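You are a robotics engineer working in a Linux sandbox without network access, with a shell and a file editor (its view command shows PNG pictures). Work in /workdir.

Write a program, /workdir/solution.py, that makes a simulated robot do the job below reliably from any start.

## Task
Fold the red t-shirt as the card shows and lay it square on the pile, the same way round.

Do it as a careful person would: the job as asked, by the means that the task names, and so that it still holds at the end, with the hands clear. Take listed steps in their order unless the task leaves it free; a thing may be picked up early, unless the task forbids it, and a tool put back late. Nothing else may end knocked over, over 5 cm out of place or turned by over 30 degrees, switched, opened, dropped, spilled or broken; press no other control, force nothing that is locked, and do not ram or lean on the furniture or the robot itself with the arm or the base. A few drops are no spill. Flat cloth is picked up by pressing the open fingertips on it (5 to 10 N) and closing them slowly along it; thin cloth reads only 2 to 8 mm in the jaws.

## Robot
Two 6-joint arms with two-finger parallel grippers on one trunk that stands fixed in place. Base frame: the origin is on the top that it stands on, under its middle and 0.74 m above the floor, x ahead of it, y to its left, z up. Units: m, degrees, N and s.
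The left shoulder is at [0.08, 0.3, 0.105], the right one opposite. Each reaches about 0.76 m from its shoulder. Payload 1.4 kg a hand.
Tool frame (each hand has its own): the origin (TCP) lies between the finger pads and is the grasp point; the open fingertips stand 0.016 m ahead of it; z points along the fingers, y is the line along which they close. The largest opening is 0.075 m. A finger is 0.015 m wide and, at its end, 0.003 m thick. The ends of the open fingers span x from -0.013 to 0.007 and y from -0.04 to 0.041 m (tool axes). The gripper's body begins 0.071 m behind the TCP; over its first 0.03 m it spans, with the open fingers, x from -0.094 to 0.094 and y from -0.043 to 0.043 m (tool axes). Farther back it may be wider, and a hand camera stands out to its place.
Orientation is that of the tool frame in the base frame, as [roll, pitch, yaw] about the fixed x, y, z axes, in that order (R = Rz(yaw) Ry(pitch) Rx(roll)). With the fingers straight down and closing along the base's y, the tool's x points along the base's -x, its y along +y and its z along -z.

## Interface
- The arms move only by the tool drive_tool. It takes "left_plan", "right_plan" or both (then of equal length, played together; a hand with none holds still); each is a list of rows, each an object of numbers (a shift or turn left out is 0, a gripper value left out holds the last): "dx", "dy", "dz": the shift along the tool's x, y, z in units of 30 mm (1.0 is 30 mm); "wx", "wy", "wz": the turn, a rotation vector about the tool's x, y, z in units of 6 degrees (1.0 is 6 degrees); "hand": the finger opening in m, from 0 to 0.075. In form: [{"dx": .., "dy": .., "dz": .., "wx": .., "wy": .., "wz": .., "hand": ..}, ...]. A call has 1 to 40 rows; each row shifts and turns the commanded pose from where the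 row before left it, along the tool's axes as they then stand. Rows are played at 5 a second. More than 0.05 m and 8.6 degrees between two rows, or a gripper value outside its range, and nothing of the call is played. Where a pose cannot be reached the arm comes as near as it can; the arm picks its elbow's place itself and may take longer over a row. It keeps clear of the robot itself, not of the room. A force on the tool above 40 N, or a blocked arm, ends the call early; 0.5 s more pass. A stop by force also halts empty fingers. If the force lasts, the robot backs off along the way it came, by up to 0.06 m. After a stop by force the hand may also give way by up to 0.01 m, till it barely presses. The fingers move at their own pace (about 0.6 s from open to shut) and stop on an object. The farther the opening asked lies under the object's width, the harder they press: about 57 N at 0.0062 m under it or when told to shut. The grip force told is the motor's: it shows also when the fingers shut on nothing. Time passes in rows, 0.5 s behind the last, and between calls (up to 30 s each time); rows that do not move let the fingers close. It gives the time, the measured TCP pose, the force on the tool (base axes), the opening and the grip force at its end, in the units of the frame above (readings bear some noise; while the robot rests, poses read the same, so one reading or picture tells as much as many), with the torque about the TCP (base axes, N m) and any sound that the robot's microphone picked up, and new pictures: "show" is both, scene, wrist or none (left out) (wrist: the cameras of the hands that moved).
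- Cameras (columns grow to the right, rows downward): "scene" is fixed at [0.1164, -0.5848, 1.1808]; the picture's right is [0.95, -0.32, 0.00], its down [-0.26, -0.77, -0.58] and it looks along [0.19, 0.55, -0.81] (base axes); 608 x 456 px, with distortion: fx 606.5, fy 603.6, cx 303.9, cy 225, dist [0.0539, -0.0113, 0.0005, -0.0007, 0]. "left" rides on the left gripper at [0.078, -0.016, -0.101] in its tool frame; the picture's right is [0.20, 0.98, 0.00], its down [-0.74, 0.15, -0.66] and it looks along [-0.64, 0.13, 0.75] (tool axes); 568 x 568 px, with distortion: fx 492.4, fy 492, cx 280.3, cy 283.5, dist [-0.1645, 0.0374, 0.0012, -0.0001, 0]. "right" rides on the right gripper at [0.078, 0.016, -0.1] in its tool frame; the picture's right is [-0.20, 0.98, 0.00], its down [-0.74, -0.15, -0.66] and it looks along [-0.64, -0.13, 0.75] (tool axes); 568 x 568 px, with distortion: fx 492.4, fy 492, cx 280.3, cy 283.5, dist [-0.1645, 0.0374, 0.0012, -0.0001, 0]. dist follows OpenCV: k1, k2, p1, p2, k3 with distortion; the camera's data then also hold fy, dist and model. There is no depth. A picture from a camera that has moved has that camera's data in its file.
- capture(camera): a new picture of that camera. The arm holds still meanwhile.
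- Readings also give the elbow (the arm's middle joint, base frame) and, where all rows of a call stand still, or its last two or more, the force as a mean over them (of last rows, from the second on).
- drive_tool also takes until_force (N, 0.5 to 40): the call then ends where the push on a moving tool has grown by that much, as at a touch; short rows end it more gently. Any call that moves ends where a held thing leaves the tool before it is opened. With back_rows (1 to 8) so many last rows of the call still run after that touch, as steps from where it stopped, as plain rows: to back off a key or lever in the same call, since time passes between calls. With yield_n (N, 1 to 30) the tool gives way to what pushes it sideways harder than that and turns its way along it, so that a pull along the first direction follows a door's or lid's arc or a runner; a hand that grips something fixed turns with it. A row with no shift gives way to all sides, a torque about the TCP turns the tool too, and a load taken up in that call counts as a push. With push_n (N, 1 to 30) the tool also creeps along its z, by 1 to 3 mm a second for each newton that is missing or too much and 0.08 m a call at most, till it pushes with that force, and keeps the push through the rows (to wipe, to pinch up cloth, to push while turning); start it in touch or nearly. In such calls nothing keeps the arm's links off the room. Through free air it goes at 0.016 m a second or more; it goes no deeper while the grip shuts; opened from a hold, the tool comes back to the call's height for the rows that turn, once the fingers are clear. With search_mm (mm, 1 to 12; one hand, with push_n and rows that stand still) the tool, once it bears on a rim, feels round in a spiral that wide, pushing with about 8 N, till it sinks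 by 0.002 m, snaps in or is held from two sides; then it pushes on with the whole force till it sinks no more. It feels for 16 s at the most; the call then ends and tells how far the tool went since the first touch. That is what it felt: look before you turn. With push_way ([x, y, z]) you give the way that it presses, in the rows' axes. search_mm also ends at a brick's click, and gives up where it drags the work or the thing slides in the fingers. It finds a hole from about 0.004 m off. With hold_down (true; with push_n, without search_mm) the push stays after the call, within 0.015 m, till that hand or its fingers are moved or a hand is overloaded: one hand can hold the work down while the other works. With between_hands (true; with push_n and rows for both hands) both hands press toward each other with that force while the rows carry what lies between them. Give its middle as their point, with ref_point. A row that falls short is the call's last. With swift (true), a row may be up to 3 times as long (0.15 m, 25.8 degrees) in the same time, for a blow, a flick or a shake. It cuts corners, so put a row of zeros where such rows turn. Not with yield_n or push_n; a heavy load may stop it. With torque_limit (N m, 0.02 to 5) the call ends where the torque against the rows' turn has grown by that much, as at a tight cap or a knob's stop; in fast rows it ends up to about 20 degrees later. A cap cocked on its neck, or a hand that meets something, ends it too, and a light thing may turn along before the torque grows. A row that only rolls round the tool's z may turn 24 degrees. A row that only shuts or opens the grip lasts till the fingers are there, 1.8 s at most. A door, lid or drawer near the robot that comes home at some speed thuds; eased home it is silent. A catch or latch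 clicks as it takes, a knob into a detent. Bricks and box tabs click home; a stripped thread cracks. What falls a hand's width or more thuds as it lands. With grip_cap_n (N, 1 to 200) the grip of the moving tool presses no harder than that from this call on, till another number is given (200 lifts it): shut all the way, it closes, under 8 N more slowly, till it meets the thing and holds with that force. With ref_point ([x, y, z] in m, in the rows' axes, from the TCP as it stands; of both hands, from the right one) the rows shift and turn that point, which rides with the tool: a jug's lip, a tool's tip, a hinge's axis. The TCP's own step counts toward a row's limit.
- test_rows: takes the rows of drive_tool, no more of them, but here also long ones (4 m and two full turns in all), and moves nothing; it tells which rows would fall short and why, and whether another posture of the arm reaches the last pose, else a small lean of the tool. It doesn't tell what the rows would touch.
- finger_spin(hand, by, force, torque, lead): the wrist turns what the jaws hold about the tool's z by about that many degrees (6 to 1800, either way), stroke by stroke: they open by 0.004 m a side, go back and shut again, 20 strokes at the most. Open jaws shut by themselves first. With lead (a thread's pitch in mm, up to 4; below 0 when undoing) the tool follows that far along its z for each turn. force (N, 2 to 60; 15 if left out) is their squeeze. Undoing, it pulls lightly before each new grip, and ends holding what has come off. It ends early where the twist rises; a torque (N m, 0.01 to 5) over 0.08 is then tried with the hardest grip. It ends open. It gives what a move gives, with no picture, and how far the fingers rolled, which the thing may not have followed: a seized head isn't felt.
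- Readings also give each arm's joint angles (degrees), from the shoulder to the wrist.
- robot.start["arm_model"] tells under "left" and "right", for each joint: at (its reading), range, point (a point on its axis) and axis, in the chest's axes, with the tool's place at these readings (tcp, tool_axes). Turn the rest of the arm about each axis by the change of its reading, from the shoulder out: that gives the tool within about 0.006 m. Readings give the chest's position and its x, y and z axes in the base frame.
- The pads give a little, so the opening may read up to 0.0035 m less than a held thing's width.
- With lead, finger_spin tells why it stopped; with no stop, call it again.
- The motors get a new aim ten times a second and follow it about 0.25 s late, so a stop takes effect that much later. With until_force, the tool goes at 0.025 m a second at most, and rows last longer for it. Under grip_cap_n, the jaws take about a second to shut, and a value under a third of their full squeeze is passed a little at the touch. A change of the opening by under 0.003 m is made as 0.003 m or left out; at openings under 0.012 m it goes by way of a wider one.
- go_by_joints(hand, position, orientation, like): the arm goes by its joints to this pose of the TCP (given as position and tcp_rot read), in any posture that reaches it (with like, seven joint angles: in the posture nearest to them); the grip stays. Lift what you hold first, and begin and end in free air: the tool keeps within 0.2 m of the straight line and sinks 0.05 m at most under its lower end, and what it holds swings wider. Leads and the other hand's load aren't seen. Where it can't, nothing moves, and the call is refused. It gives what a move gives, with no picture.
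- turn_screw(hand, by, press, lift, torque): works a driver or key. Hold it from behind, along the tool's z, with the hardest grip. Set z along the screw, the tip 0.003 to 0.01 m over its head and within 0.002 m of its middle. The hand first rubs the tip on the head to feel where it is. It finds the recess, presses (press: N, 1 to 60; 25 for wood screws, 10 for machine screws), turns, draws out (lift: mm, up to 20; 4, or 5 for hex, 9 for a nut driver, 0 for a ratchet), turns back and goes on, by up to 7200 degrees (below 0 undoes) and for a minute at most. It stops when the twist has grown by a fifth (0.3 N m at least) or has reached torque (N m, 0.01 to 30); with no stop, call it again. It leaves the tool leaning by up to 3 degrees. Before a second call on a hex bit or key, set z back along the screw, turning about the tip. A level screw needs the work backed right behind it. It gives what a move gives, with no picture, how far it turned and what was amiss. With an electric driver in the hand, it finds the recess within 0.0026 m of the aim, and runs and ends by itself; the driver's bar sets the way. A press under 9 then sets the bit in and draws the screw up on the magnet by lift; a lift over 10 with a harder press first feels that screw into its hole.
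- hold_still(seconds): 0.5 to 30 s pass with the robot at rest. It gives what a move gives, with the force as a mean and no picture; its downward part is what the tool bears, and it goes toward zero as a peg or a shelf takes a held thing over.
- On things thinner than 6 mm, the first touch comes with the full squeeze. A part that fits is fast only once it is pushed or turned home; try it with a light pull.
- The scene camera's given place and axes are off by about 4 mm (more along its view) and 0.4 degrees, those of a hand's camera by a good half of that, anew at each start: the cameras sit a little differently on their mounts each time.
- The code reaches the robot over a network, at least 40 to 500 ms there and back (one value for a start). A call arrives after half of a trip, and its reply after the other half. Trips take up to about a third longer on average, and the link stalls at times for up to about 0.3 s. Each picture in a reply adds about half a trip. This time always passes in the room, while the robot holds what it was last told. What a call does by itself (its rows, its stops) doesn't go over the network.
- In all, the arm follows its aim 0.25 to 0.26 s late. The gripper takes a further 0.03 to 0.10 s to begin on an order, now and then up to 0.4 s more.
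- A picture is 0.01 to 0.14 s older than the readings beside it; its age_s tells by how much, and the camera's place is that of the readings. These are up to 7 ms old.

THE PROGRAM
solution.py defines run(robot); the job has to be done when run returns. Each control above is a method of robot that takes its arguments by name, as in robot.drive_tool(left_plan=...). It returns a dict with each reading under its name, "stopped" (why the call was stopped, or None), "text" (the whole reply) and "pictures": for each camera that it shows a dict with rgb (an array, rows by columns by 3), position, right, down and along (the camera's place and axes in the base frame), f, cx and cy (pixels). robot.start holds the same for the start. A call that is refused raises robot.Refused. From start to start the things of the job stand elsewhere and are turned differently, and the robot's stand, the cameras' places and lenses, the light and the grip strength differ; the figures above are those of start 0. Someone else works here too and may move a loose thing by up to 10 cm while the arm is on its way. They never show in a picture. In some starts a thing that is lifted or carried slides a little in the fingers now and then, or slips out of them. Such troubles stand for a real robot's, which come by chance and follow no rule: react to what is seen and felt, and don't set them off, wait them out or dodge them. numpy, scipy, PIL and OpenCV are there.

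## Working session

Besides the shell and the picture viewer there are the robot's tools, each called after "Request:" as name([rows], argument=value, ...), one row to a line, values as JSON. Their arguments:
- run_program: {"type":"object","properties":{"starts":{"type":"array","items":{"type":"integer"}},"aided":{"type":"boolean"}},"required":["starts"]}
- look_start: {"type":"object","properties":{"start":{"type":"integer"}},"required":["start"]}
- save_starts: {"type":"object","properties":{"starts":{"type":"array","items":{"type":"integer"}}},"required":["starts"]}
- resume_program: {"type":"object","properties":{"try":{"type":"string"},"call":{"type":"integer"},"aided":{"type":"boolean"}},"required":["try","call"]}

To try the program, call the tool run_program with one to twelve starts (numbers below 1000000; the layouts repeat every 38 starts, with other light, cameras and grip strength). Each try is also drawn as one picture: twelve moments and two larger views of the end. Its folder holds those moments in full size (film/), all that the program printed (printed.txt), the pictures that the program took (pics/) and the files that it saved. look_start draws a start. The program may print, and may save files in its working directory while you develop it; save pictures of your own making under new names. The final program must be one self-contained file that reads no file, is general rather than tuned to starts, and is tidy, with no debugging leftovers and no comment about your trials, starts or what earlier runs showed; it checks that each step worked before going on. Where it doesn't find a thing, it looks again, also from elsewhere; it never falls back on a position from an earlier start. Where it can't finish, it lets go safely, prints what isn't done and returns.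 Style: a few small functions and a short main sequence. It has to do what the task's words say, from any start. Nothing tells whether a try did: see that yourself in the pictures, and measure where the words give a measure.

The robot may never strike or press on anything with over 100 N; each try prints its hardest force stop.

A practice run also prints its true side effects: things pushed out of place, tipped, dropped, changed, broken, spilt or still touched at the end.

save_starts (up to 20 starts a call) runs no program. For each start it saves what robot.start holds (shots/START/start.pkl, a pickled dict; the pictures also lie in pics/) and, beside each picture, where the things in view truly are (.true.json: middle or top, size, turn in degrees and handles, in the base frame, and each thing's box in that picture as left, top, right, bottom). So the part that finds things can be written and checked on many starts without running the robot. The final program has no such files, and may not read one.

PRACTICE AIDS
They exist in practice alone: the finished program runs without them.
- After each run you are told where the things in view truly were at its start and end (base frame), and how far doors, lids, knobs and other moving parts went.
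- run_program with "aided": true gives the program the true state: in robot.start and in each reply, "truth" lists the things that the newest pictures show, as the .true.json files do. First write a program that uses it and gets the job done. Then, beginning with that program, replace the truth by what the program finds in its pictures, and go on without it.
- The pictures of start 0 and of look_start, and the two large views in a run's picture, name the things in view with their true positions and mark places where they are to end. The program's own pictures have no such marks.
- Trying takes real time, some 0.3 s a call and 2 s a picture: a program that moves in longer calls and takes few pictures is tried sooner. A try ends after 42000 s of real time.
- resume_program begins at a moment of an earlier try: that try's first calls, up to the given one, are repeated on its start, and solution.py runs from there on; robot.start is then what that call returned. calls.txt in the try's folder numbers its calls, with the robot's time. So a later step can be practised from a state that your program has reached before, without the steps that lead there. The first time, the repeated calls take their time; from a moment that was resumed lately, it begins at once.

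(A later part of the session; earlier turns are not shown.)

```bash
cd /workdir; python3 -c "
from PIL import Image
for n,r in enumerate([range(20,29),range(29,38)]):
    im=Image.new('RGB',(608*3,456*((len(r)+2)//3)))
    for i,s in enumerate(r):
        im.paste(Image.open(f'shots/{s}/pics/000_scene.png'),(608*(i%3),456*(i//3)))
    im.save(f'tmp/m{n+3}.png')
im=Image.open('shots/2/pics/000_scene.png').crop((350,100,608,380)).resize((1032,1120),Image.LANCZOS); im.save('tmp/card.png')
"
cat > tmp/tab.py <<'E'
import json,pickle,numpy as np
for s in range(40):
    T={}
    for c in ['scene','left','right']:
        for t in json.load(open(f'shots/{s}/pics/000_{c}.true.json'))['things']: T[t['name']]=t
    d=pickle.load(open(f'shots/{s}/start.pkl','rb'))
    r=T['red t-shirt'];b=T.get('folded blue t-shirt');y=T.get('folded yellow t-shirt',{});c=T.get('folding card',{})
    v=np.array(r['neck'])-r['centre']
    print(s,'red',r['centre'][:2],'%.0f'%np.degrees(np.arctan2(v[1],v[0])),r['top_z'],r['lies_open'],'blue',b['centre'],b['yaw'],'yel',y.get('yaw'),'card',c.get('centre',[0])[:2],c.get('yaw'),'cam',d['pictures']['scene']['position'].round(2),d['pictures']['scene']['f'],d['left_position'],d['right_position'],[k for k in T if k not in('red t-shirt','folded blue t-shirt','folded yellow t-shirt','folding card')])
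E
python3 tmp/tab.py; python3 -c "import cv2,scipy,numpy;print(cv2.__version__,scipy.__version__,numpy.__version__)"; python3 -c "import matplotlib"; free -g
```

```text
0 red [0.271, 0.147] 141 0.073 0.2 blue [0.485, 0.324, 0.031] 52.0 yel 49.0 card [0.271, 0.591] 34.0 cam [ 0.12 -0.58  1.18] 606.5 [0.397, 0.2944, 0.1155] [0.3981, -0.2941, 0.1205] []
1 red [0.234, 0.1] 107 0.073 0.2 blue [0.556, 0.303, 0.031] 26.0 yel 23.0 card [0.32, 0.577] 63.0 cam [0.93 0.45 0.98] 607.2 [0.3979, 0.2948, 0.115] [0.3984, -0.2942, 0.1201] []
2 red [0.321, 0.199] 131 0.073 0.2 blue [0.6, 0.401, 0.031] 15.0 yel 13.0 card [0.292, 0.614] 45.0 cam [1.11 0.3  0.85] 605.6 [0.3981, 0.294, 0.1258] [0.3971, -0.2943, 0.1273] []
3 red [0.344, 0.15] 137 0.073 0.21 blue [0.57, 0.436, 0.031] 29.0 yel 26.0 card [0.28, 0.578] 37.0 cam [1.86 0.13 1.01] 613.2 [0.3981, 0.2946, 0.1167] [0.3971, -0.295, 0.122] []
4 red [0.333, 0.266] 103 0.073 0.2 blue [0.547, 0.376, 0.031] 79.0 yel 76.0 card [0.296, 0.616] 51.0 cam [ 0.39 -0.47  0.9 ] 613.2 [0.3988, 0.2948, 0.1165] [0.396, -0.2951, 0.1218] []
5 red [0.248, 0.111] 124 0.073 0.2 blue [0.465, 0.383, 0.031] 36.0 yel 33.0 card [0.281, 0.651] 37.0 cam [1.17 0.33 0.76] 598.8 [0.3988, 0.294, 0.1081] [0.398, -0.2948, 0.12] []
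6 red [0.206, 0.139] 133 0.073 0.21 blue [0.472, 0.217, 0.031] 26.0 yel 23.0 card [0.322, 0.592] 30.0 cam [ 0.01 -0.59  1.14] 613.2 [0.3992, 0.2949, 0.1249] [0.3958, -0.2947, 0.1269] []
7 red [0.363, 0.13] 112 0.073 0.21 blue [0.622, 0.33, 0.031] 41.0 yel 39.0 card [0.316, 0.602] 64.0 cam [1.43 0.63 0.96] 613.2 [0.3982, 0.2945, 0.1151] [0.3983, -0.2944, 0.1199] []
8 red [0.317, 0.092] 118 0.073 0.2 blue [0.561, 0.281, 0.031] 43.0 yel 41.0 card [0.338, 0.591] 46.0 cam [1.56 0.33 0.85] 613.2 [0.3986, 0.2946, 0.1161] [0.3986, -0.294, 0.1202] []
9 red [0.313, 0.262] 126 0.073 0.2 blue [0.63, 0.43, 0.031] 38.0 yel 36.0 card [0.322, 0.608] 40.0 cam [ 0.09 -0.49  0.75] 547.8 [0.3978, 0.2952, 0.116] [0.3984, -0.2956, 0.1209] []
10 red [0.264, 0.09] 142 0.073 0.2 blue [0.469, 0.252, 0.031] 51.0 yel 48.0 card [0.348, 0.63] 39.0 cam [1.22 0.43 0.69] 574.2 [0.3994, 0.2941, 0.1152] [0.3986, -0.2947, 0.1203] []
11 red [0.224, -0.164] -5 0.073 0.2 blue [0.189, -0.544, 0.031] -115.0 yel -118.0 card [0.471, -0.475] -93.0 cam [-0.24  0.51  0.77] 613.2 [0.4004, 0.2945, 0.1117] [0.3891, -0.2213, 0.1263] ['wash basket']
12 red [0.183, 0.076] 121 0.073 0.2 blue [0.501, 0.257, 0.031] 67.0 yel 65.0 card [0.271, 0.511] 36.0 cam [1.1  0.41 0.67] 613.2 [0.3984, 0.2941, 0.1158] [0.398, -0.2945, 0.1203] []
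13 red [0.286, 0.159] 102 0.073 0.2 blue [0.585, 0.397, 0.031] 29.0 yel 26.0 card [0.42, 0.69] 41.0 cam [1.33 0.15 0.7 ] 578.4 [0.3962, 0.2948, 0.1146] [0.3976, -0.2945, 0.1198] []
14 red [0.273, 0.052] 100 0.073 0.21 blue [0.502, 0.303, 0.031] 53.0 yel 51.0 card [0.352, 0.616] 56.0 cam [1.24 0.51 0.67] 587.7 [0.3981, 0.294, 0.1251] [0.394, -0.2945, 0.1265] []
15 red [0.173, 0.049] 100 0.073 0.2 blue [0.575, 0.286, 0.031] 51.0 yel 49.0 card [0.412, 0.601] 50.0 cam [1.08 0.32 0.94] 579.9 [0.3972, 0.2951, 0.1163] [0.3976, -0.2947, 0.1218] []
16 red [0.309, 0.195] 147 0.073 0.21 blue [0.448, 0.417, 0.031] 45.0 yel 42.0 card [0.297, 0.652] 40.0 cam [1.38 0.43 1.06] 613.2 [0.3987, 0.2943, 0.1101] [0.3977, -0.2945, 0.1205] []
17 red [0.327, 0.137] 124 0.073 0.2 blue [0.625, 0.391, 0.031] 21.0 yel 18.0 card [0.459, 0.681] 34.0 cam [ 0.19 -0.26  0.99] 613.2 [0.3988, 0.2953, 0.1158] [0.3988, -0.2951, 0.1202] []
18 red [0.259, 0.064] 131 0.073 0.2 blue [0.54, 0.375, 0.031] 49.0 yel 46.0 card [0.31, 0.651] 46.0 cam [1.86 0.33 1.15] 613.2 [0.3968, 0.2949, 0.1304] [0.3955, -0.294, 0.1278] []
19 red [0.218, 0.129] 113 0.073 0.2 blue [0.499, 0.333, 0.031] 68.0 yel 65.0 card [0.292, 0.575] 55.0 cam [ 0.43 -0.45  0.91] 613.2 [0.3988, 0.2944, 0.1106] [0.3979, -0.2945, 0.1204] []
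20 red [0.283, 0.213] 131 0.073 0.2 blue [0.558, 0.541, 0.031] 72.0 yel 70.0 card [0.28, 0.715] 49.0 cam [ 0.34 -0.16  1.12] 613.2 [0.3979, 0.2948, 0.1175] [0.3957, -0.2949, 0.1225] []
21 red [0.285, 0.151] 99 0.073 0.2 blue [0.622, 0.426, 0.031] 48.0 yel 46.0 card [0.411, 0.644] 30.0 cam [1.2  0.12 0.8 ] 589.5 [0.3957, 0.2946, 0.1143] [0.3993, -0.2948, 0.1195] []
22 red [0.316, 0.189] 145 0.073 0.2 blue [0.604, 0.353, 0.031] 46.0 yel 43.0 card [0.42, 0.71] 27.0 cam [1.03 0.22 1.  ] 553.3 [0.3981, 0.2948, 0.1155] [0.3979, -0.2947, 0.1205] []
23 red [0.378, 0.148] 109 0.073 0.21 blue [0.557, 0.324, 0.031] 45.0 yel 43.0 card [0.298, 0.615] 56.0 cam [1.16 0.33 0.81] 612.7 [0.3976, 0.2943, 0.1155] [0.3976, -0.2948, 0.1204] []
24 red [0.349, 0.151] 129 0.073 0.2 blue [0.559, 0.368, 0.031] 68.0 yel 66.0 card [0.301, 0.589] 47.0 cam [ 0.28 -0.46  0.89] 420.5 [0.3971, 0.2939, 0.1154] [0.3981, -0.2946, 0.1205] []
25 red [0.274, 0.04] 116 0.073 0.2 blue [0.483, 0.264, 0.031] 35.0 yel 33.0 card [0.288, 0.573] 32.0 cam [1.04 0.22 0.85] 581.0 [0.3966, 0.2938, 0.1153] [0.3979, -0.2945, 0.12] []
26 red [0.231, -0.242] -5 0.073 0.21 blue [0.202, -0.588, 0.031] -109.0 yel -112.0 card [0.56, -0.577] -87.0 cam [-0.21 -0.71  1.03] 569.6 [0.3979, 0.2941, 0.1163] [0.3982, -0.2951, 0.1212] ['wash basket']
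27 red [0.329, 0.203] 147 0.073 0.21 blue [0.56, 0.385, 0.031] 65.0 yel 63.0 card [0.316, 0.619] 29.0 cam [1.18 0.29 0.73] 605.7 [0.3971, 0.2945, 0.1137] [0.4011, -0.2947, 0.1197] []
28 red [0.227, 0.023] 116 0.073 0.21 blue [0.393, 0.276, 0.031] 68.0 yel 65.0 card [0.314, 0.612] 47.0 cam [0.98 0.26 0.98] 565.3 [0.3939, 0.2943, 0.1156] [0.4003, -0.2941, 0.1193] []
29 red [0.239, 0.098] 103 0.073 0.21 blue [0.449, 0.421, 0.031] 25.0 yel 22.0 card [0.274, 0.631] 45.0 cam [1.14 0.47 0.77] 570.4 [0.3986, 0.2948, 0.1149] [0.3983, -0.2949, 0.1199] []
30 red [0.311, 0.099] 129 0.073 0.2 blue [0.507, 0.312, 0.031] 44.0 yel 41.0 card [0.325, 0.581] 60.0 cam [0.94 0.51 0.95] 612.1 [0.3931, 0.2947, 0.1145] [0.3999, -0.2944, 0.1189] []
31 red [0.298, 0.071] 124 0.073 0.2 blue [0.48, 0.239, 0.031] 32.0 yel 29.0 card [0.353, 0.582] 40.0 cam [0.97 0.45 0.9 ] 583.7 [0.3956, 0.295, 0.115] [0.3981, -0.2945, 0.1201] []
32 red [0.372, 0.126] 131 0.073 0.2 blue [0.594, 0.355, 0.031] 39.0 yel 37.0 card [0.403, 0.625] 45.0 cam [1.14 0.46 0.84] 613.2 [0.3962, 0.2949, 0.1246] [0.3987, -0.2951, 0.1264] []
33 red [0.314, 0.274] 135 0.073 0.21 blue [0.564, 0.368, 0.031] 44.0 yel 42.0 card [0.401, 0.726] 26.0 cam [ 0.27 -0.01  1.14] 386.2 [0.3984, 0.2949, 0.1258] [0.3946, -0.2953, 0.1265] []
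34 red [0.214, -0.082] -29 0.073 0.21 blue [0.165, -0.505, 0.031] -55.0 yel -58.0 card [0.529, -0.455] -98.0 cam [-0.47 -0.91  1.04] 613.2 [0.3958, 0.2943, 0.1089] [0.3988, -0.2949, 0.1205] ['wash basket']
35 red [0.352, 0.153] 113 0.073 0.2 blue [0.612, 0.394, 0.031] 53.0 yel 51.0 card [0.361, 0.595] 50.0 cam [1.07 0.4  0.9 ] 613.2 [0.3989, 0.294, 0.1075] [0.3945, -0.2943, 0.1275] []
36 red [0.306, 0.067] 121 0.073 0.2 blue [0.508, 0.351, 0.031] 54.0 yel 51.0 card [0.339, 0.639] 54.0 cam [1.12 0.61 0.78] 598.4 [0.3972, 0.2947, 0.1284] [0.395, -0.2951, 0.1264] []
37 red [0.282, 0.188] 101 0.073 0.2 blue [0.588, 0.329, 0.031] 63.0 yel 60.0 card [0.362, 0.585] 33.0 cam [1.23 0.17 0.68] 613.2 [0.3972, 0.2946, 0.1149] [0.3981, -0.2943, 0.1205] []
38 red [0.271, 0.147] 141 0.073 0.2 blue [0.485, 0.324, 0.031] 52.0 yel 49.0 card [0.271, 0.591] 34.0 cam [1.38 0.42 0.97] 613.2 [0.3968, 0.2944, 0.1157] [0.3981, -0.2939, 0.1204] []
39 red [0.234, 0.1] 107 0.073 0.2 blue [0.556, 0.303, 0.031] 26.0 yel 23.0 card [0.32, 0.577] 63.0 cam [1.51 0.57 0.84] 613.2 [0.3982, 0.2946, 0.1146] [0.3983, -0.2944, 0.12] []
4.12.0 1.16.1 2.3.5
               total        used        free      shared  buff/cache   available
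Mem:               3           0           3           0           0           3
Swap:              0           0           0Traceback (most recent call last):
  File "<string>", line 1, in <module>
    import matplotlib
ModuleNotFoundError: No module named 'matplotlib'
```

View /workdir/tmp/card.png

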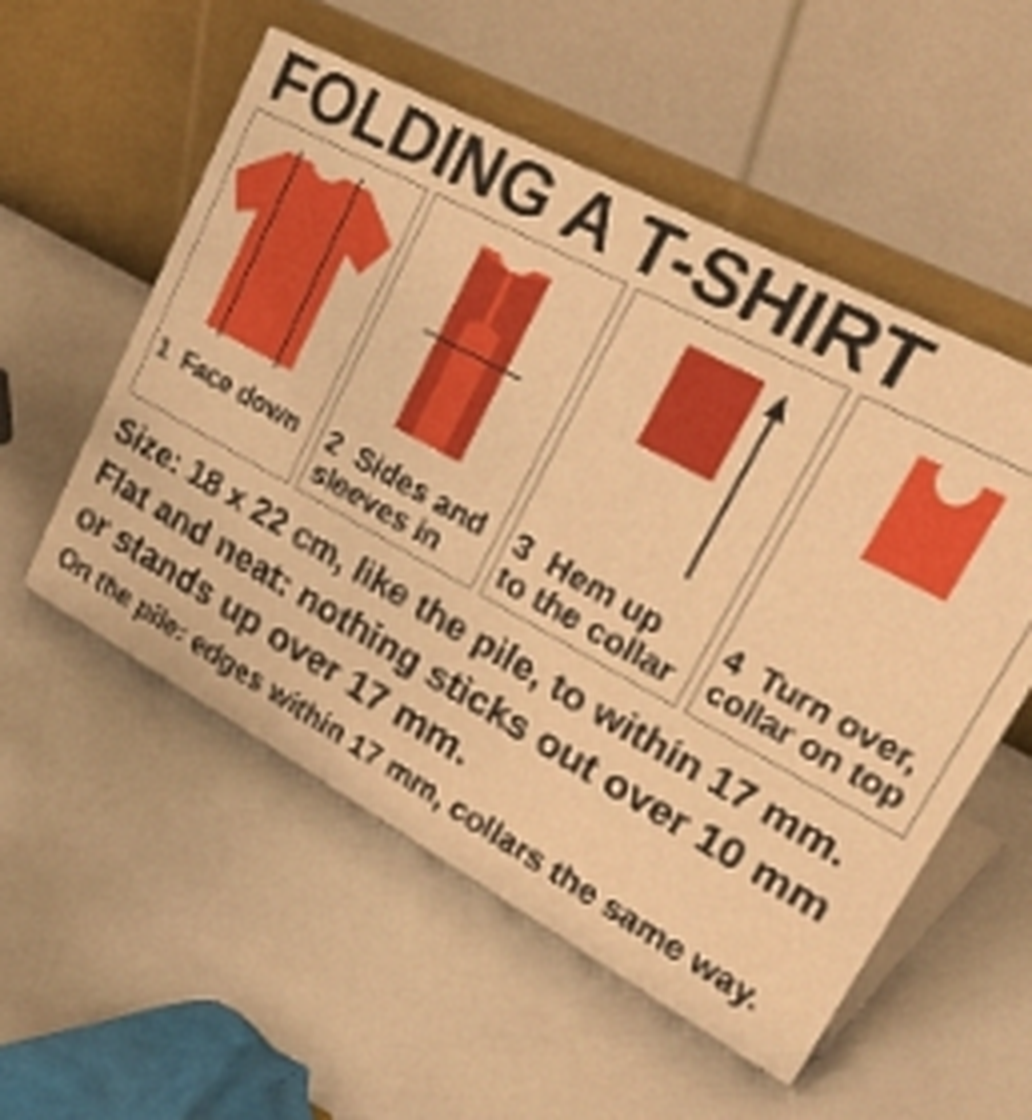

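View /workdir/tmp/m3.png

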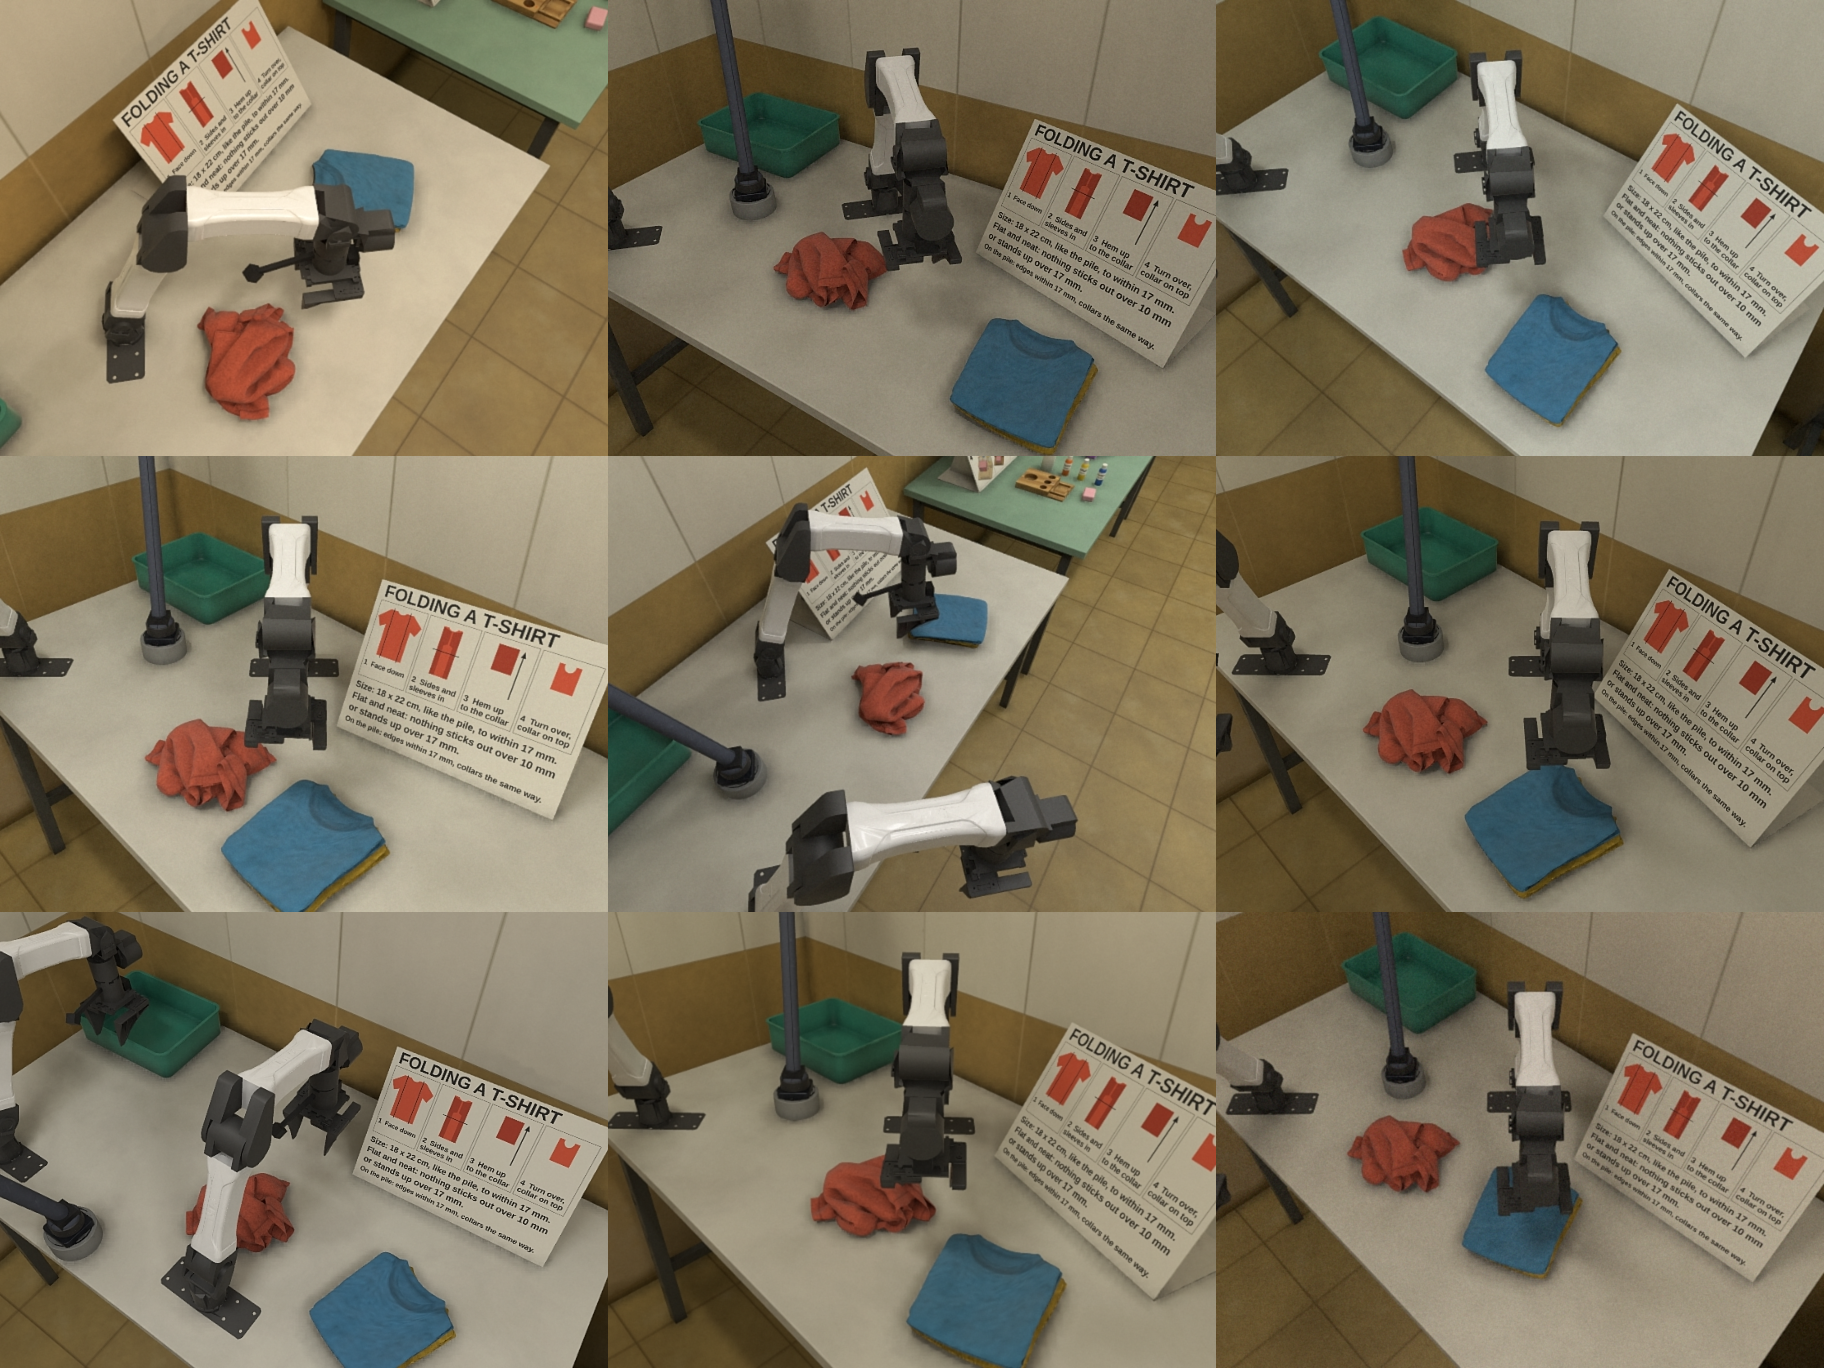

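View /workdir/tmp/m4.png

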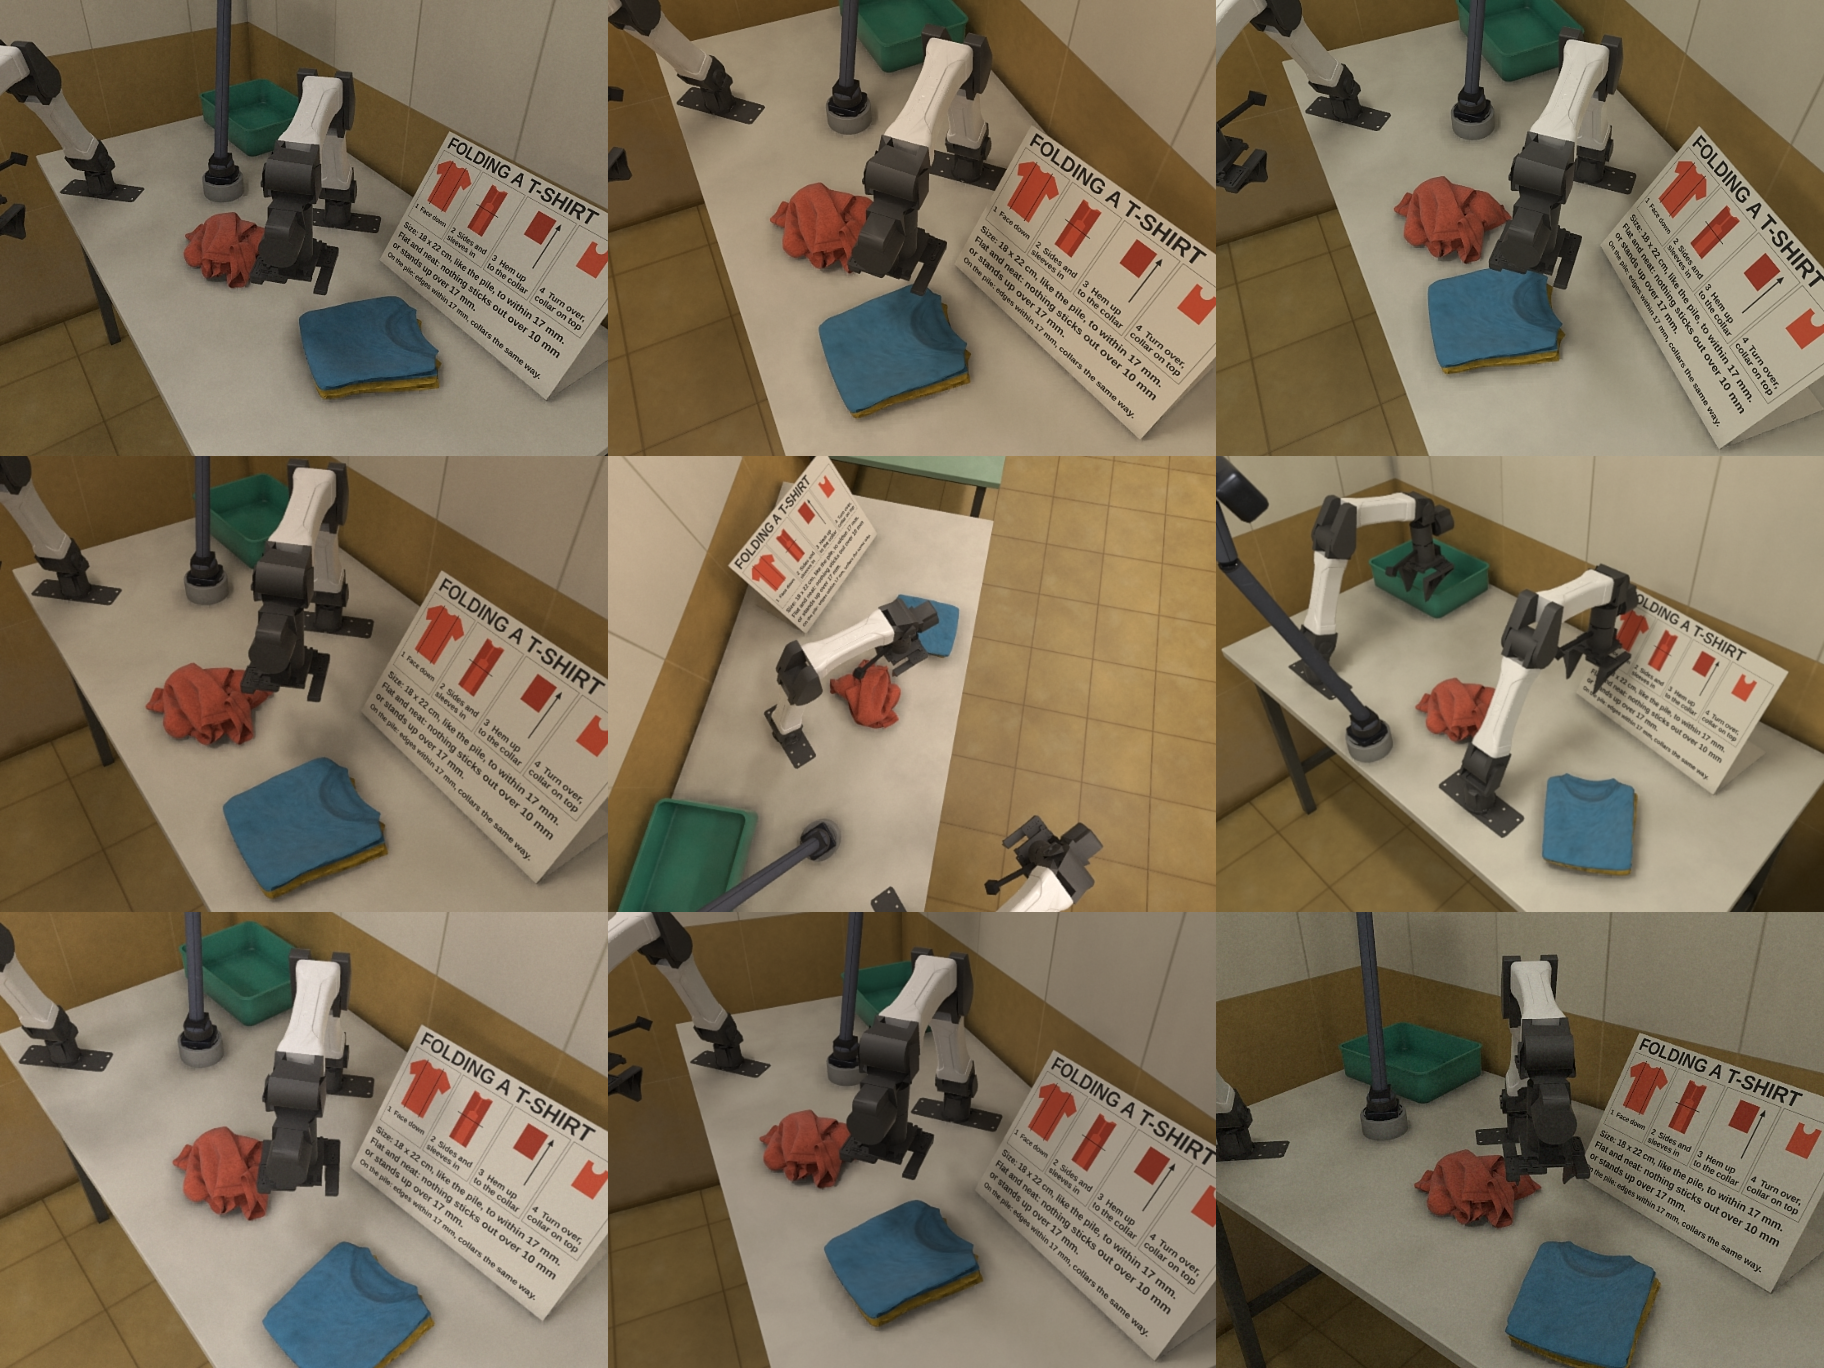

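```bash
cd /workdir; cat > tmp/util.py <<'E'
import numpy as np, cv2, pickle, json
from PIL import Image
def project(cam,P):
    P=np.asarray(P,float)-np.asarray(cam['position'])
    x=P@np.asarray(cam['right']);y=P@np.asarray(cam['down']);z=P@np.asarray(cam['along'])
    zz=np.maximum(z,1e-3);x=x/zz;y=y/zz
    k1,k2,p1,p2,k3=cam['dist'];r2=x*x+y*y
    g=1+k1*r2+k2*r2*r2+k3*r2**3
    u=cam['cx']+cam['f']*(x*g+2*p1*x*y+p2*(r2+2*x*x));v=cam['cy']+cam['fy']*(y*g+p1*(r2+2*y*y)+2*p2*x*y)
    bad=(z<1e-3)|(r2>1.2)
    return np.stack([np.where(bad,-1e4,u),np.where(bad,-1e4,v)],-1)
def top(cam,xr=(-0.3,0.9),yr=(-0.8,0.9),res=0.003,z=0,grid=0.1):
    xs=np.arange(xr[1],xr[0],-res);ys=np.arange(yr[1],yr[0],-res)
    X,Y=np.meshgrid(xs,ys,indexing='ij')
    uv=project(cam,np.stack([X,Y,np.full_like(X,z)],-1)).astype(np.float32)
    im=cv2.remap(cam['rgb'],uv[...,0],uv[...,1],cv2.INTER_LINEAR)
    if grid:
      for x in np.arange(-1,1,grid):
        for y in np.arange(-1,1,grid):
            cv2.circle(im,(int(round((yr[1]-y)/res)),int(round((xr[1]-x)/res))),3 if abs(x)+abs(y)<1e-6 else 1,(0,255,255),-1)
    return im
def loadpic(p):
    c=json.load(open(p.replace('.png','.json')));c['rgb']=np.array(Image.open(p).convert('RGB'));return c
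def mont(ims,n,path,labels=None):
    h=max(i.shape[0] for i in ims);w=max(i.shape[1] for i in ims)
    M=np.zeros((h*((len(ims)+n-1)//n),w*n,3),np.uint8)
    for k,i in enumerate(ims):
        if i.ndim==2:i=np.dstack([i]*3)
        i=np.ascontiguousarray(i).copy()
        if labels is not None: cv2.putText(i,str(labels[k]),(4,16),0,0.55,(255,255,0),2)
        M[h*(k//n):h*(k//n)+i.shape[0],w*(k%n):w*(k%n)+i.shape[1]]=i
    Image.fromarray(M).save(path)
E
cd tmp; python3 -c "
from util import *
S=[0,3,6,7,10,11,12,18,26,28,33,34]
mont([top(pickle.load(open(f'../shots/{s}/start.pkl','rb'))['pictures']['scene'],res=0.0035) for s in S],4,'t.png',S)
"
```

```text
(no output)
```

View /workdir/tmp/t.png

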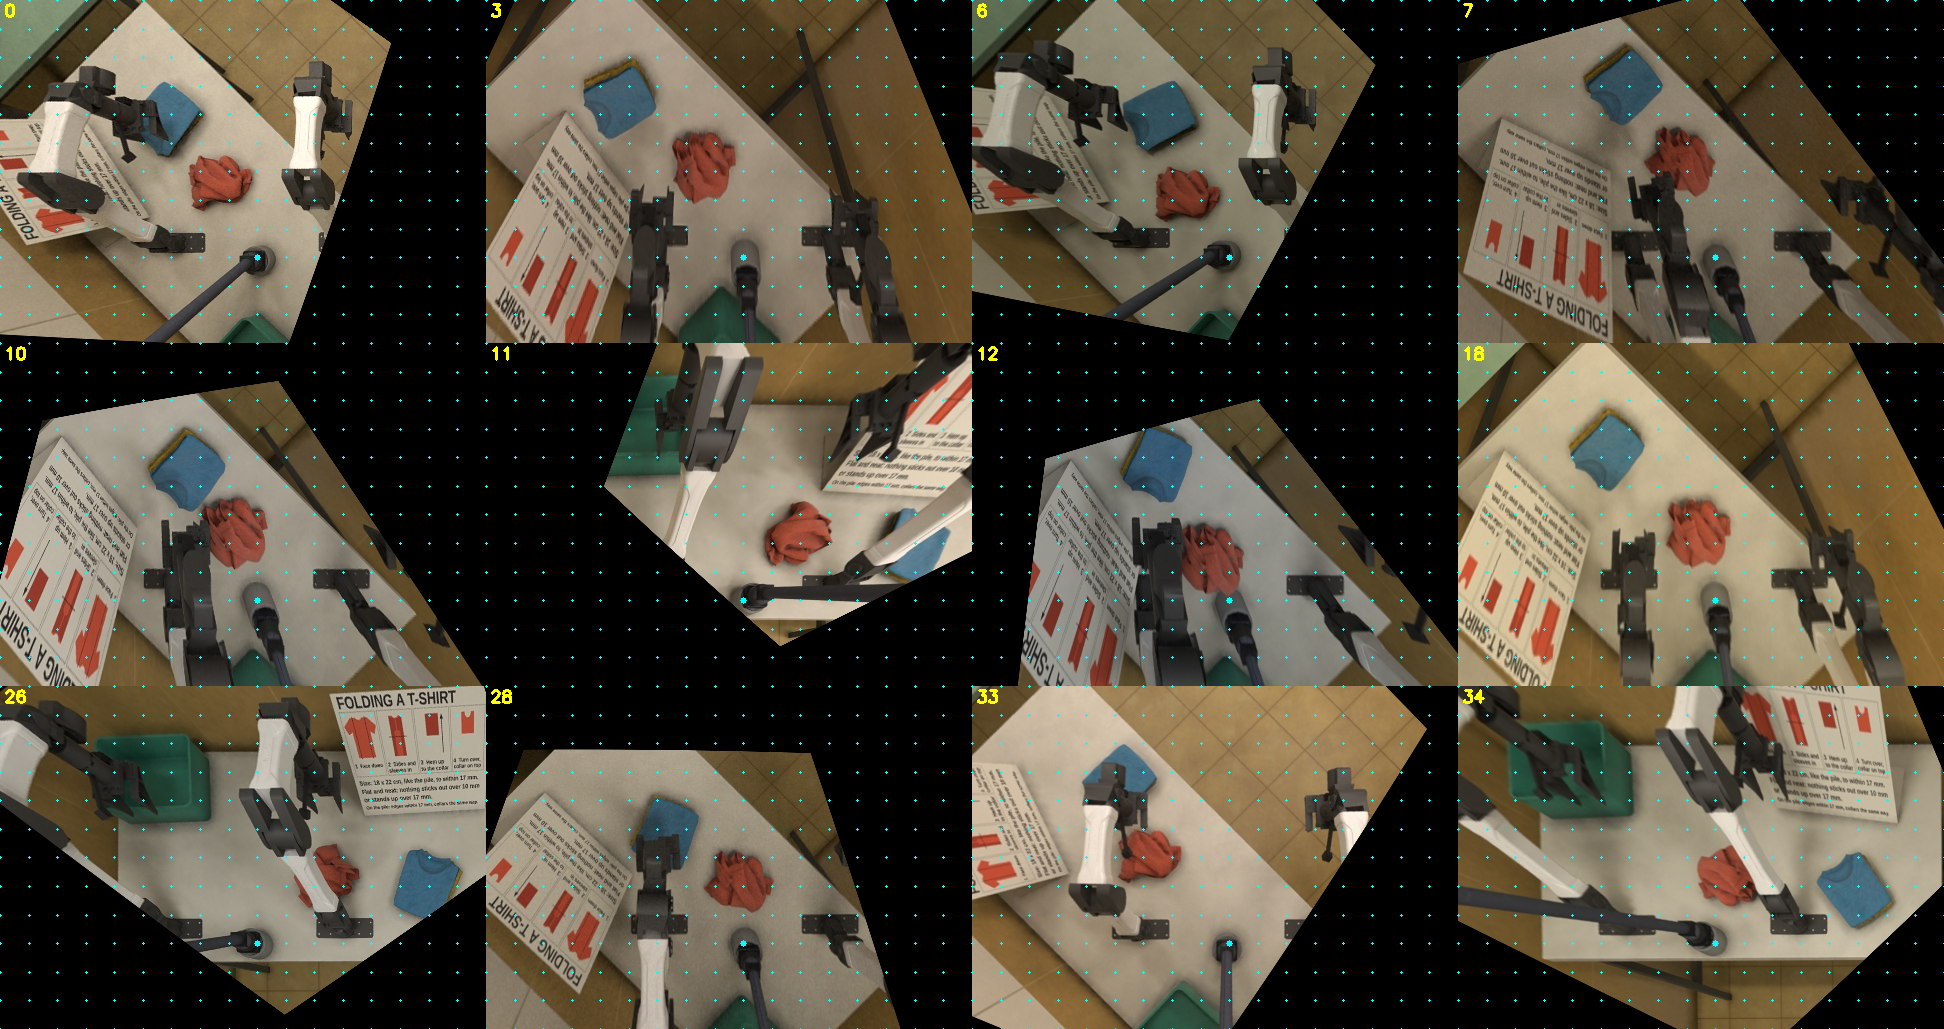

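```bash
cd /workdir; cat > solution.py <<'E'
import numpy as np, time, os, sys
from scipy.spatial.transform import Rotation as Rot

def rot(r): return Rot.from_euler('xyz', r, degrees=True).as_matrix()

class Arms:
    def __init__(s, robot):
        s.r = robot; s.last = robot.start
        s.cmd = {h: (np.array(s.last[h+'_position']), rot(s.last[h+'_tcp_rot'])) for h in ('left','right')}
    def move(s, goals, speed=0.15, hand=None, **kw):
        n = 1
        for h,(p,R) in goals.items():
            p0,R0 = s.cmd[h]
            n = max(n, int(np.ceil(np.linalg.norm(p-p0)/(speed/5))), int(np.ceil(np.degrees(Rot.from_matrix(R0.T@R).magnitude())/8)))
        plans = {}
        for h,(p,R) in goals.items():
            p0,R0 = s.cmd[h]
            w = Rot.from_matrix(R0.T@R).as_rotvec()/n
            rows=[]; Rc=R0
            for i in range(n):
                d = Rc.T@(np.array(p)-p0)/n/0.03; ww=np.degrees(w)/6
                row=dict(dx=d[0],dy=d[1],dz=d[2],wx=ww[0],wy=ww[1],wz=ww[2])
                if hand is not None: row['hand']=hand
                rows.append({k:float(v) for k,v in row.items()}); Rc=Rc@Rot.from_rotvec(w).as_matrix()
            plans[h+'_plan']=rows; s.cmd[h]=(np.array(p,float),R)
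        t=time.time()
        s.last = s.r.drive_tool(**plans, **kw)
        for h in goals:
            print(h,'cmd',s.cmd[h][0].round(4),'at',s.last[h+'_position'],s.last[h+'_tcp_rot'],'F',s.last[h+'_contact_force'],'open',s.last[h+'_opening'],s.last['stopped'],'t',s.last['time_s'],'real %.1f'%(time.time()-t))
        return s.last

def run(robot):
    print(os.getcwd(), os.listdir('.'), os.path.exists('/workdir/tmp/util.py'), [a for a in dir(robot) if a[0]!='_'])
    A = Arms(robot)
    D = rot([180,0,180])
    red=[t for t in robot.start['truth'] if t['name']=='red t-shirt'] if isinstance(robot.start['truth'],list) else robot.start['truth']
    print(red)
    c=np.array([0.344,0.15,0.])
    for i in range(3): A.move({'left':A.cmd['left']})
    A.move({'left':(c+[0,0,0.18],D)},show='both')
    A.move({'left':(c+[0,0,0.06],D)},show='both')
    A.move({'left':(c+[0,0,0.035],D)},speed=0.05)
    r=A.move({'left':A.cmd['left']},hand=0.0,show='both')
    print(r['text'])
    R=Rot.from_euler('y',-70,degrees=True).as_matrix()@D
    r=A.move({'left':(c+[0.05,0,0.5],R)},show='both')
    print(r['text'], r['truth'])
    t=time.time(); r=robot.hold_still(seconds=3); print(time.time()-t, r['text'])
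    t=time.time(); r=robot.capture(camera='scene'); print(time.time()-t, r.keys(), r['truth'])
    print(robot.test_rows(left_plan=[dict(dx=-10)]))
E
```

```text
(no output)
```

Request:
run_program(starts=[3], aided=true)

```text
start 3: the program ran to its end; ended at 22 s after 11 calls; force stops 0; side effects: ts tee is still touched; picture: runs/004_start3/film.png
truly, at the start (base frame, m): red t-shirt middle [0.344, 0.15, 0.028], its own corners (two of the hem, then the upper outer ends) [[0.389, 0.102, 0.002], [0.409, 0.192, 0.002], [0.397, 0.231, 0.001], [0.34, 0.057, 0.001]], the middle of its top edge [0.269, 0.219, 0.002], 21% lying open; folded blue t-shirt middle [0.57, 0.436, 0.031], turned 29.0 degrees; folded yellow t-shirt middle [0.573, 0.448, 0.01], turned 26.0 degrees; folding card middle [0.28, 0.578, 0.133], turned 37.0 degrees
truly, at the end (base frame, m): red t-shirt middle [0.427, 0.182, 0.408], its own corners (two of the hem, then the upper outer ends) [[0.502, 0.201, 0.403], [0.44, 0.216, 0.481], [0.449, 0.242, 0.459], [0.491, 0.157, 0.272]], the middle of its top edge [0.39, 0.238, 0.338], 13% lying open
 89.3, -0.5]
right_elbow: [0.1961, -0.2981, 0.3421]
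left joints allow a turn about the tool's z of: [130.0, -10.0]
chest position: [0.0, 0.0001, 0.1049]
chest axes: [[1.0, 0.0, 0.0], [0.0, 1.0, 0.0], [0.0, 0.0, 1.0]] [{'name': 'red t-shirt', 'centre': [0.427, 0.181, 0.408], 'corners': [[0.357, 0.163, 0.432], [0.484, 0.112, 0.389], [0.479, 0.239, 0.396], [0.377, 0.246, 0.373]], 'top_z': 0.527, 'own_corners': [[0.502, 0.203, 0.402], [0.439, 0.216, 0.481], [0.449, 0.242, 0.459], [0.489, 0.156, 0.272]], 'lies_open': 0.13, 'neck': [0.392, 0.236, 0.337]}]
52.606146812438965 time_s: 20.9
left_position: [0.4006, 0.1833, 0.4625]
left_tcp_rot: [-176.6, 67.1, -177.2]
left_contact_force: [0.0, 1.1, -2.4]
left_mean force: [-0.17, 0.84, -1.69]
left_ft_torque: [-0.11, 0.0, -0.05]
left_opening: 0.0108
left_grasp_force: 59.0
left_joint angles: [29.0, 14.1, 0.0, 18.8, 82.6, 115.7, 13.1]
left_elbow: [0.1339, 0.259, 0.3609]
right_position: [0.3971, -0.2947, 0.122]
right_tcp_rot: [179.3, -1.5, -178.9]
right_contact_force: [0.3, 0.7, 1.0]
right_mean force: [0.09, -0.11, 0.07]
right_ft_torque: [-0.03, 0.0, 0.04]
right_opening: 0.075
right_grasp_force: 0.1
right_joint angles: [0.6, 26.1, 0.0, 73.4, 82.1, 89.3, -0.5]
right_elbow: [0.1961, -0.2981, 0.3421]
chest position: [0.0, 0.0001, 0.1049]
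chest axes: [[1.0, 0.0, 0.0], [0.0, 1.0, 0.0], [0.0, 0.0, 1.0]]
7.628233432769775 dict_keys(['stopped', 'text', 'taken', 'truth', 'pictures']) [{'name': 'red t-shirt', 'centre': [0.427, 0.182, 0.408], 'corners': [[0.357, 0.163, 0.432], [0.484, 0.112, 0.389], [0.487, 0.229, 0.397], [0.376, 0.247, 0.374]], 'top_z': 0.527, 'own_corners': [[0.502, 0.201, 0.403], [0.44, 0.216, 0.481], [0.449, 0.242, 0.459], [0.491, 0.157, 0.272]], 'lies_open': 0.13, 'neck': [0.39, 0.238, 0.338]}]
{'stopped': None, 'text': 'left hand would fall short: row 1 (row 1: joint 4 at its end (1 is at the shoulder); short by 0.3 m and 0.0 degrees; no clear posture reaches the last pose from here)', 'left hand would fall short': 'row 1 (row 1: joint 4 at its end (1 is at the shoulder); short by 0.3 m and 0.0 degrees; no clear posture reaches the last pose from here)', 'truth': [{'name': 'red t-shirt', 'centre': [0.427, 0.182, 0.408], 'corners': [[0.357, 0.163, 0.432], [0.484, 0.112, 0.389], [0.487, 0.229, 0.397], [0.376, 0.247, 0.374]], 'top_z': 0.527, 'own_corners': [[0.502, 0.201, 0.403], [0.44, 0.216, 0.481], [0.449, 0.242, 0.459], [0.491, 0.157, 0.272]], 'lies_open': 0.13, 'neck': [0.39, 0.238, 0.338]}], 'pictures': {}}
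```

```bash
cd /workdir; ls -R runs/004_start3; cat runs/004_start3/calls.txt; cut -c1-400 runs/004_start3/printed.txt | head -70
```

```text
runs/004_start3:
calls.txt
film
film.png
pics
printed.txt
solution.py

runs/004_start3/film:
00_0s.png
01_5s.png
02_5s.png
03_7s.png
04_7s.png
05_12s.png
06_12s.png
07_17s.png
08_17s.png
09_21s.png
10_21s.png
11_22s.png

runs/004_start3/pics:
000_left.json
000_left.png
000_right.json
000_right.png
000_scene.json
000_scene.png
004_left.json
004_left.png
004_scene.json
004_scene.png
005_left.json
005_left.png
005_scene.json
005_scene.png
007_left.json
007_left.png
007_scene.json
007_scene.png
008_left.json
008_left.png
008_scene.json
008_scene.png
010_scene.json
010_scene.png
1 1.0 s drive_tool
2 2.1 s drive_tool
3 3.2 s drive_tool
4 5.3 s drive_tool
5 7.3 s drive_tool
6 9.2 s drive_tool
7 11.9 s drive_tool
8 16.5 s drive_tool
9 20.9 s hold_still
10 21.3 s capture
11 21.9 s test_rows
/workdir/runs/004_start3 ['.link', 'solution.py', 'printed.txt', 'pics'] True ['Refused', 'start']
[{'name': 'red t-shirt', 'centre': [0.344, 0.15, 0.028], 'corners': [[0.29, 0.066, 0.038], [0.383, 0.036, 0.013], [0.414, 0.237, 0.011], [0.269, 0.251, 0.008]], 'top_z': 0.073, 'own_corners': [[0.389, 0.102, 0.002], [0.409, 0.192, 0.002], [0.397, 0.231, 0.001], [0.34, 0.057, 0.001]], 'lies_open': 0.21, 'neck': [0.269, 0.219, 0.002]}]
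left cmd [0.3981 0.2946 0.1167] at [0.3982, 0.2943, 0.1166] [-179.4, -0.4, -179.8] F [0.2, -0.7, -1.2] open 0.075 None t 1.0 real 0.5
left cmd [0.3981 0.2946 0.1167] at [0.3982, 0.2943, 0.1166] [-179.4, -0.4, -179.8] F [-0.7, 0.1, -1.1] open 0.075 None t 2.1 real 0.5
left cmd [0.3981 0.2946 0.1167] at [0.3982, 0.2943, 0.1166] [-179.4, -0.4, -179.8] F [0.1, -0.2, -0.1] open 0.075 None t 3.2 real 0.5
left cmd [0.344 0.15  0.18 ] at [0.3564, 0.1819, 0.1571] [-179.6, -1.0, 179.7] F [-0.4, 1.0, -1.3] open 0.075 None t 5.3 real 1.7
left cmd [0.344 0.15  0.06 ] at [0.3568, 0.182, 0.052] [-179.1, 0.4, 179.9] F [2.0, -0.2, 1.8] open 0.075 None t 7.3 real 5.6
left cmd [0.344 0.15  0.035] at [0.3563, 0.1807, 0.034] [-178.8, 0.9, 179.9] F [-0.7, -0.3, 7.7] open 0.075 None t 9.2 real 18.7
left cmd [0.344 0.15  0.035] at [0.3562, 0.1762, 0.0322] [-177.8, 0.8, 180.0] F [-1.8, -0.3, 5.7] open 0.0111 None t 11.9 real 37.7
time_s: 11.9
left_position: [0.3562, 0.1762, 0.0322]
left_tcp_rot: [-177.8, 0.8, 180.0]
left_contact_force: [-1.8, -0.3, 5.7]
left_mean force: [-0.47, -0.34, 6.42]
left_ft_torque: [-0.03, 0.02, 0.01]
left_opening: 0.0111
left_grasp_force: 58.7
left_joint angles: [19.2, 21.3, 0.0, 100.5, 56.8, 88.2, 19.2]
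left_elbow: [0.17, 0.262, 0.351]
right_position: [0.3971, -0.2947, 0.122]
right_tcp_rot: [179.3, -1.5, -178.9]
right_contact_force: [-0.1, -0.4, 0.7]
right_mean force: [0.01, 0.07, 0.08]
right_ft_torque: [0.02, -0.01, -0.01]
right_opening: 0.075
right_grasp_force: 0.0
right_joint angles: [0.6, 26.1, 0.0, 73.4, 82.1, 89.3, -0.5]
right_elbow: [0.1961, -0.2981, 0.3421]
left joints allow a turn about the tool's z of: [140.0, -100.0]
chest position: [0.0, 0.0001, 0.1049]
chest axes: [[1.0, 0.0, 0.0001], [0.0, 1.0, 0.0], [-0.0001, 0.0, 1.0]]
left cmd [0.394 0.15  0.5  ] at [0.4007, 0.1833, 0.4626] [-176.6, 67.1, -177.2] F [-0.6, 1.9, -3.6] open 0.0108 None t 16.5 real 62.0
time_s: 16.5
left_position: [0.4007, 0.1833, 0.4626]
left_tcp_rot: [-176.6, 67.1, -177.2]
left_contact_force: [-0.6, 1.9, -3.6]
left_ft_torque: [-0.14, 0.0, -0.04]
left_opening: 0.0108
left_grasp_force: 59.5
left_joint angles: [29.0, 14.0, 0.0, 18.9, 82.5, 115.7, 13.1]
left_elbow: [0.1331, 0.259, 0.3608]
left hand out of reach, approached as far as the arm can: row 16 (row 16: the arm can't take that pose from this posture; short by 0.022 m and 3.0 degrees)
right_position: [0.3971, -0.2948, 0.122]
right_tcp_rot: [179.3, -1.5, -178.9]
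right_contact_force: [-0.6, 0.5, 0.3]
right_ft_torque: [0.03, 0.0, -0.02]
right_opening: 0.075
right_grasp_force: 0.0
right_joint angles: [0.6, 26.1, 0.0, 73.4, 82.1, 89.3, -0.5]
right_elbow: [0.1961, -0.2981, 0.3421]
left joints allow a turn about the tool's z of: [130.0, -10.0]
chest position: [0.0, 0.0001, 0.1049]
chest axes: [[1.0, 0.0, 0.0], [0.0, 1.0, 0.0], [0.0, 0.0, 1.0]] [{'name': 'red t-shirt', 'centre': [0.427, 0.181, 0.408], 'corners': [[0.357, 0.163, 0.432], [0.484, 0.112, 0.389], [0.479, 0.239, 0.396], [0.377, 0.246, 0.373]], 'top_z': 0.527, 'own_corners': [[0.502, 0.203, 0.402], [0.439, 0.216, 0.481], [0.449, 0.242, 0.459], [0.489, 0.156, 0.272]], 'lies_open': 0.13, 'neck': [0.392, 0.236, 0.337]
52.606146812438965 time_s: 20.9
left_position: [0.4006, 0.1833, 0.4625]
left_tcp_rot: [-176.6, 67.1, -177.2]
left_contact_force: [0.0, 1.1, -2.4]
left_mean force: [-0.17, 0.84, -1.69]
left_ft_torque: [-0.11, 0.0, -0.05]
left_opening: 0.0108
left_grasp_force: 59.0
left_joint angles: [29.0, 14.1, 0.0, 18.8, 82.6, 115.7, 13.1]
left_elbow: [0.1339, 0.259, 0.3609]
right_position: [0.3971, -0.2947, 0.122]
right_tcp_rot: [179.3, -1.5, -178.9]
right_contact_force: [0.3, 0.7, 1.0]
right_mean force: [0.09, -0.11, 0.07]
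right_ft_torque: [-0.03, 0.0, 0.04]
right_opening: 0.075
right_grasp_force: 0.1
```

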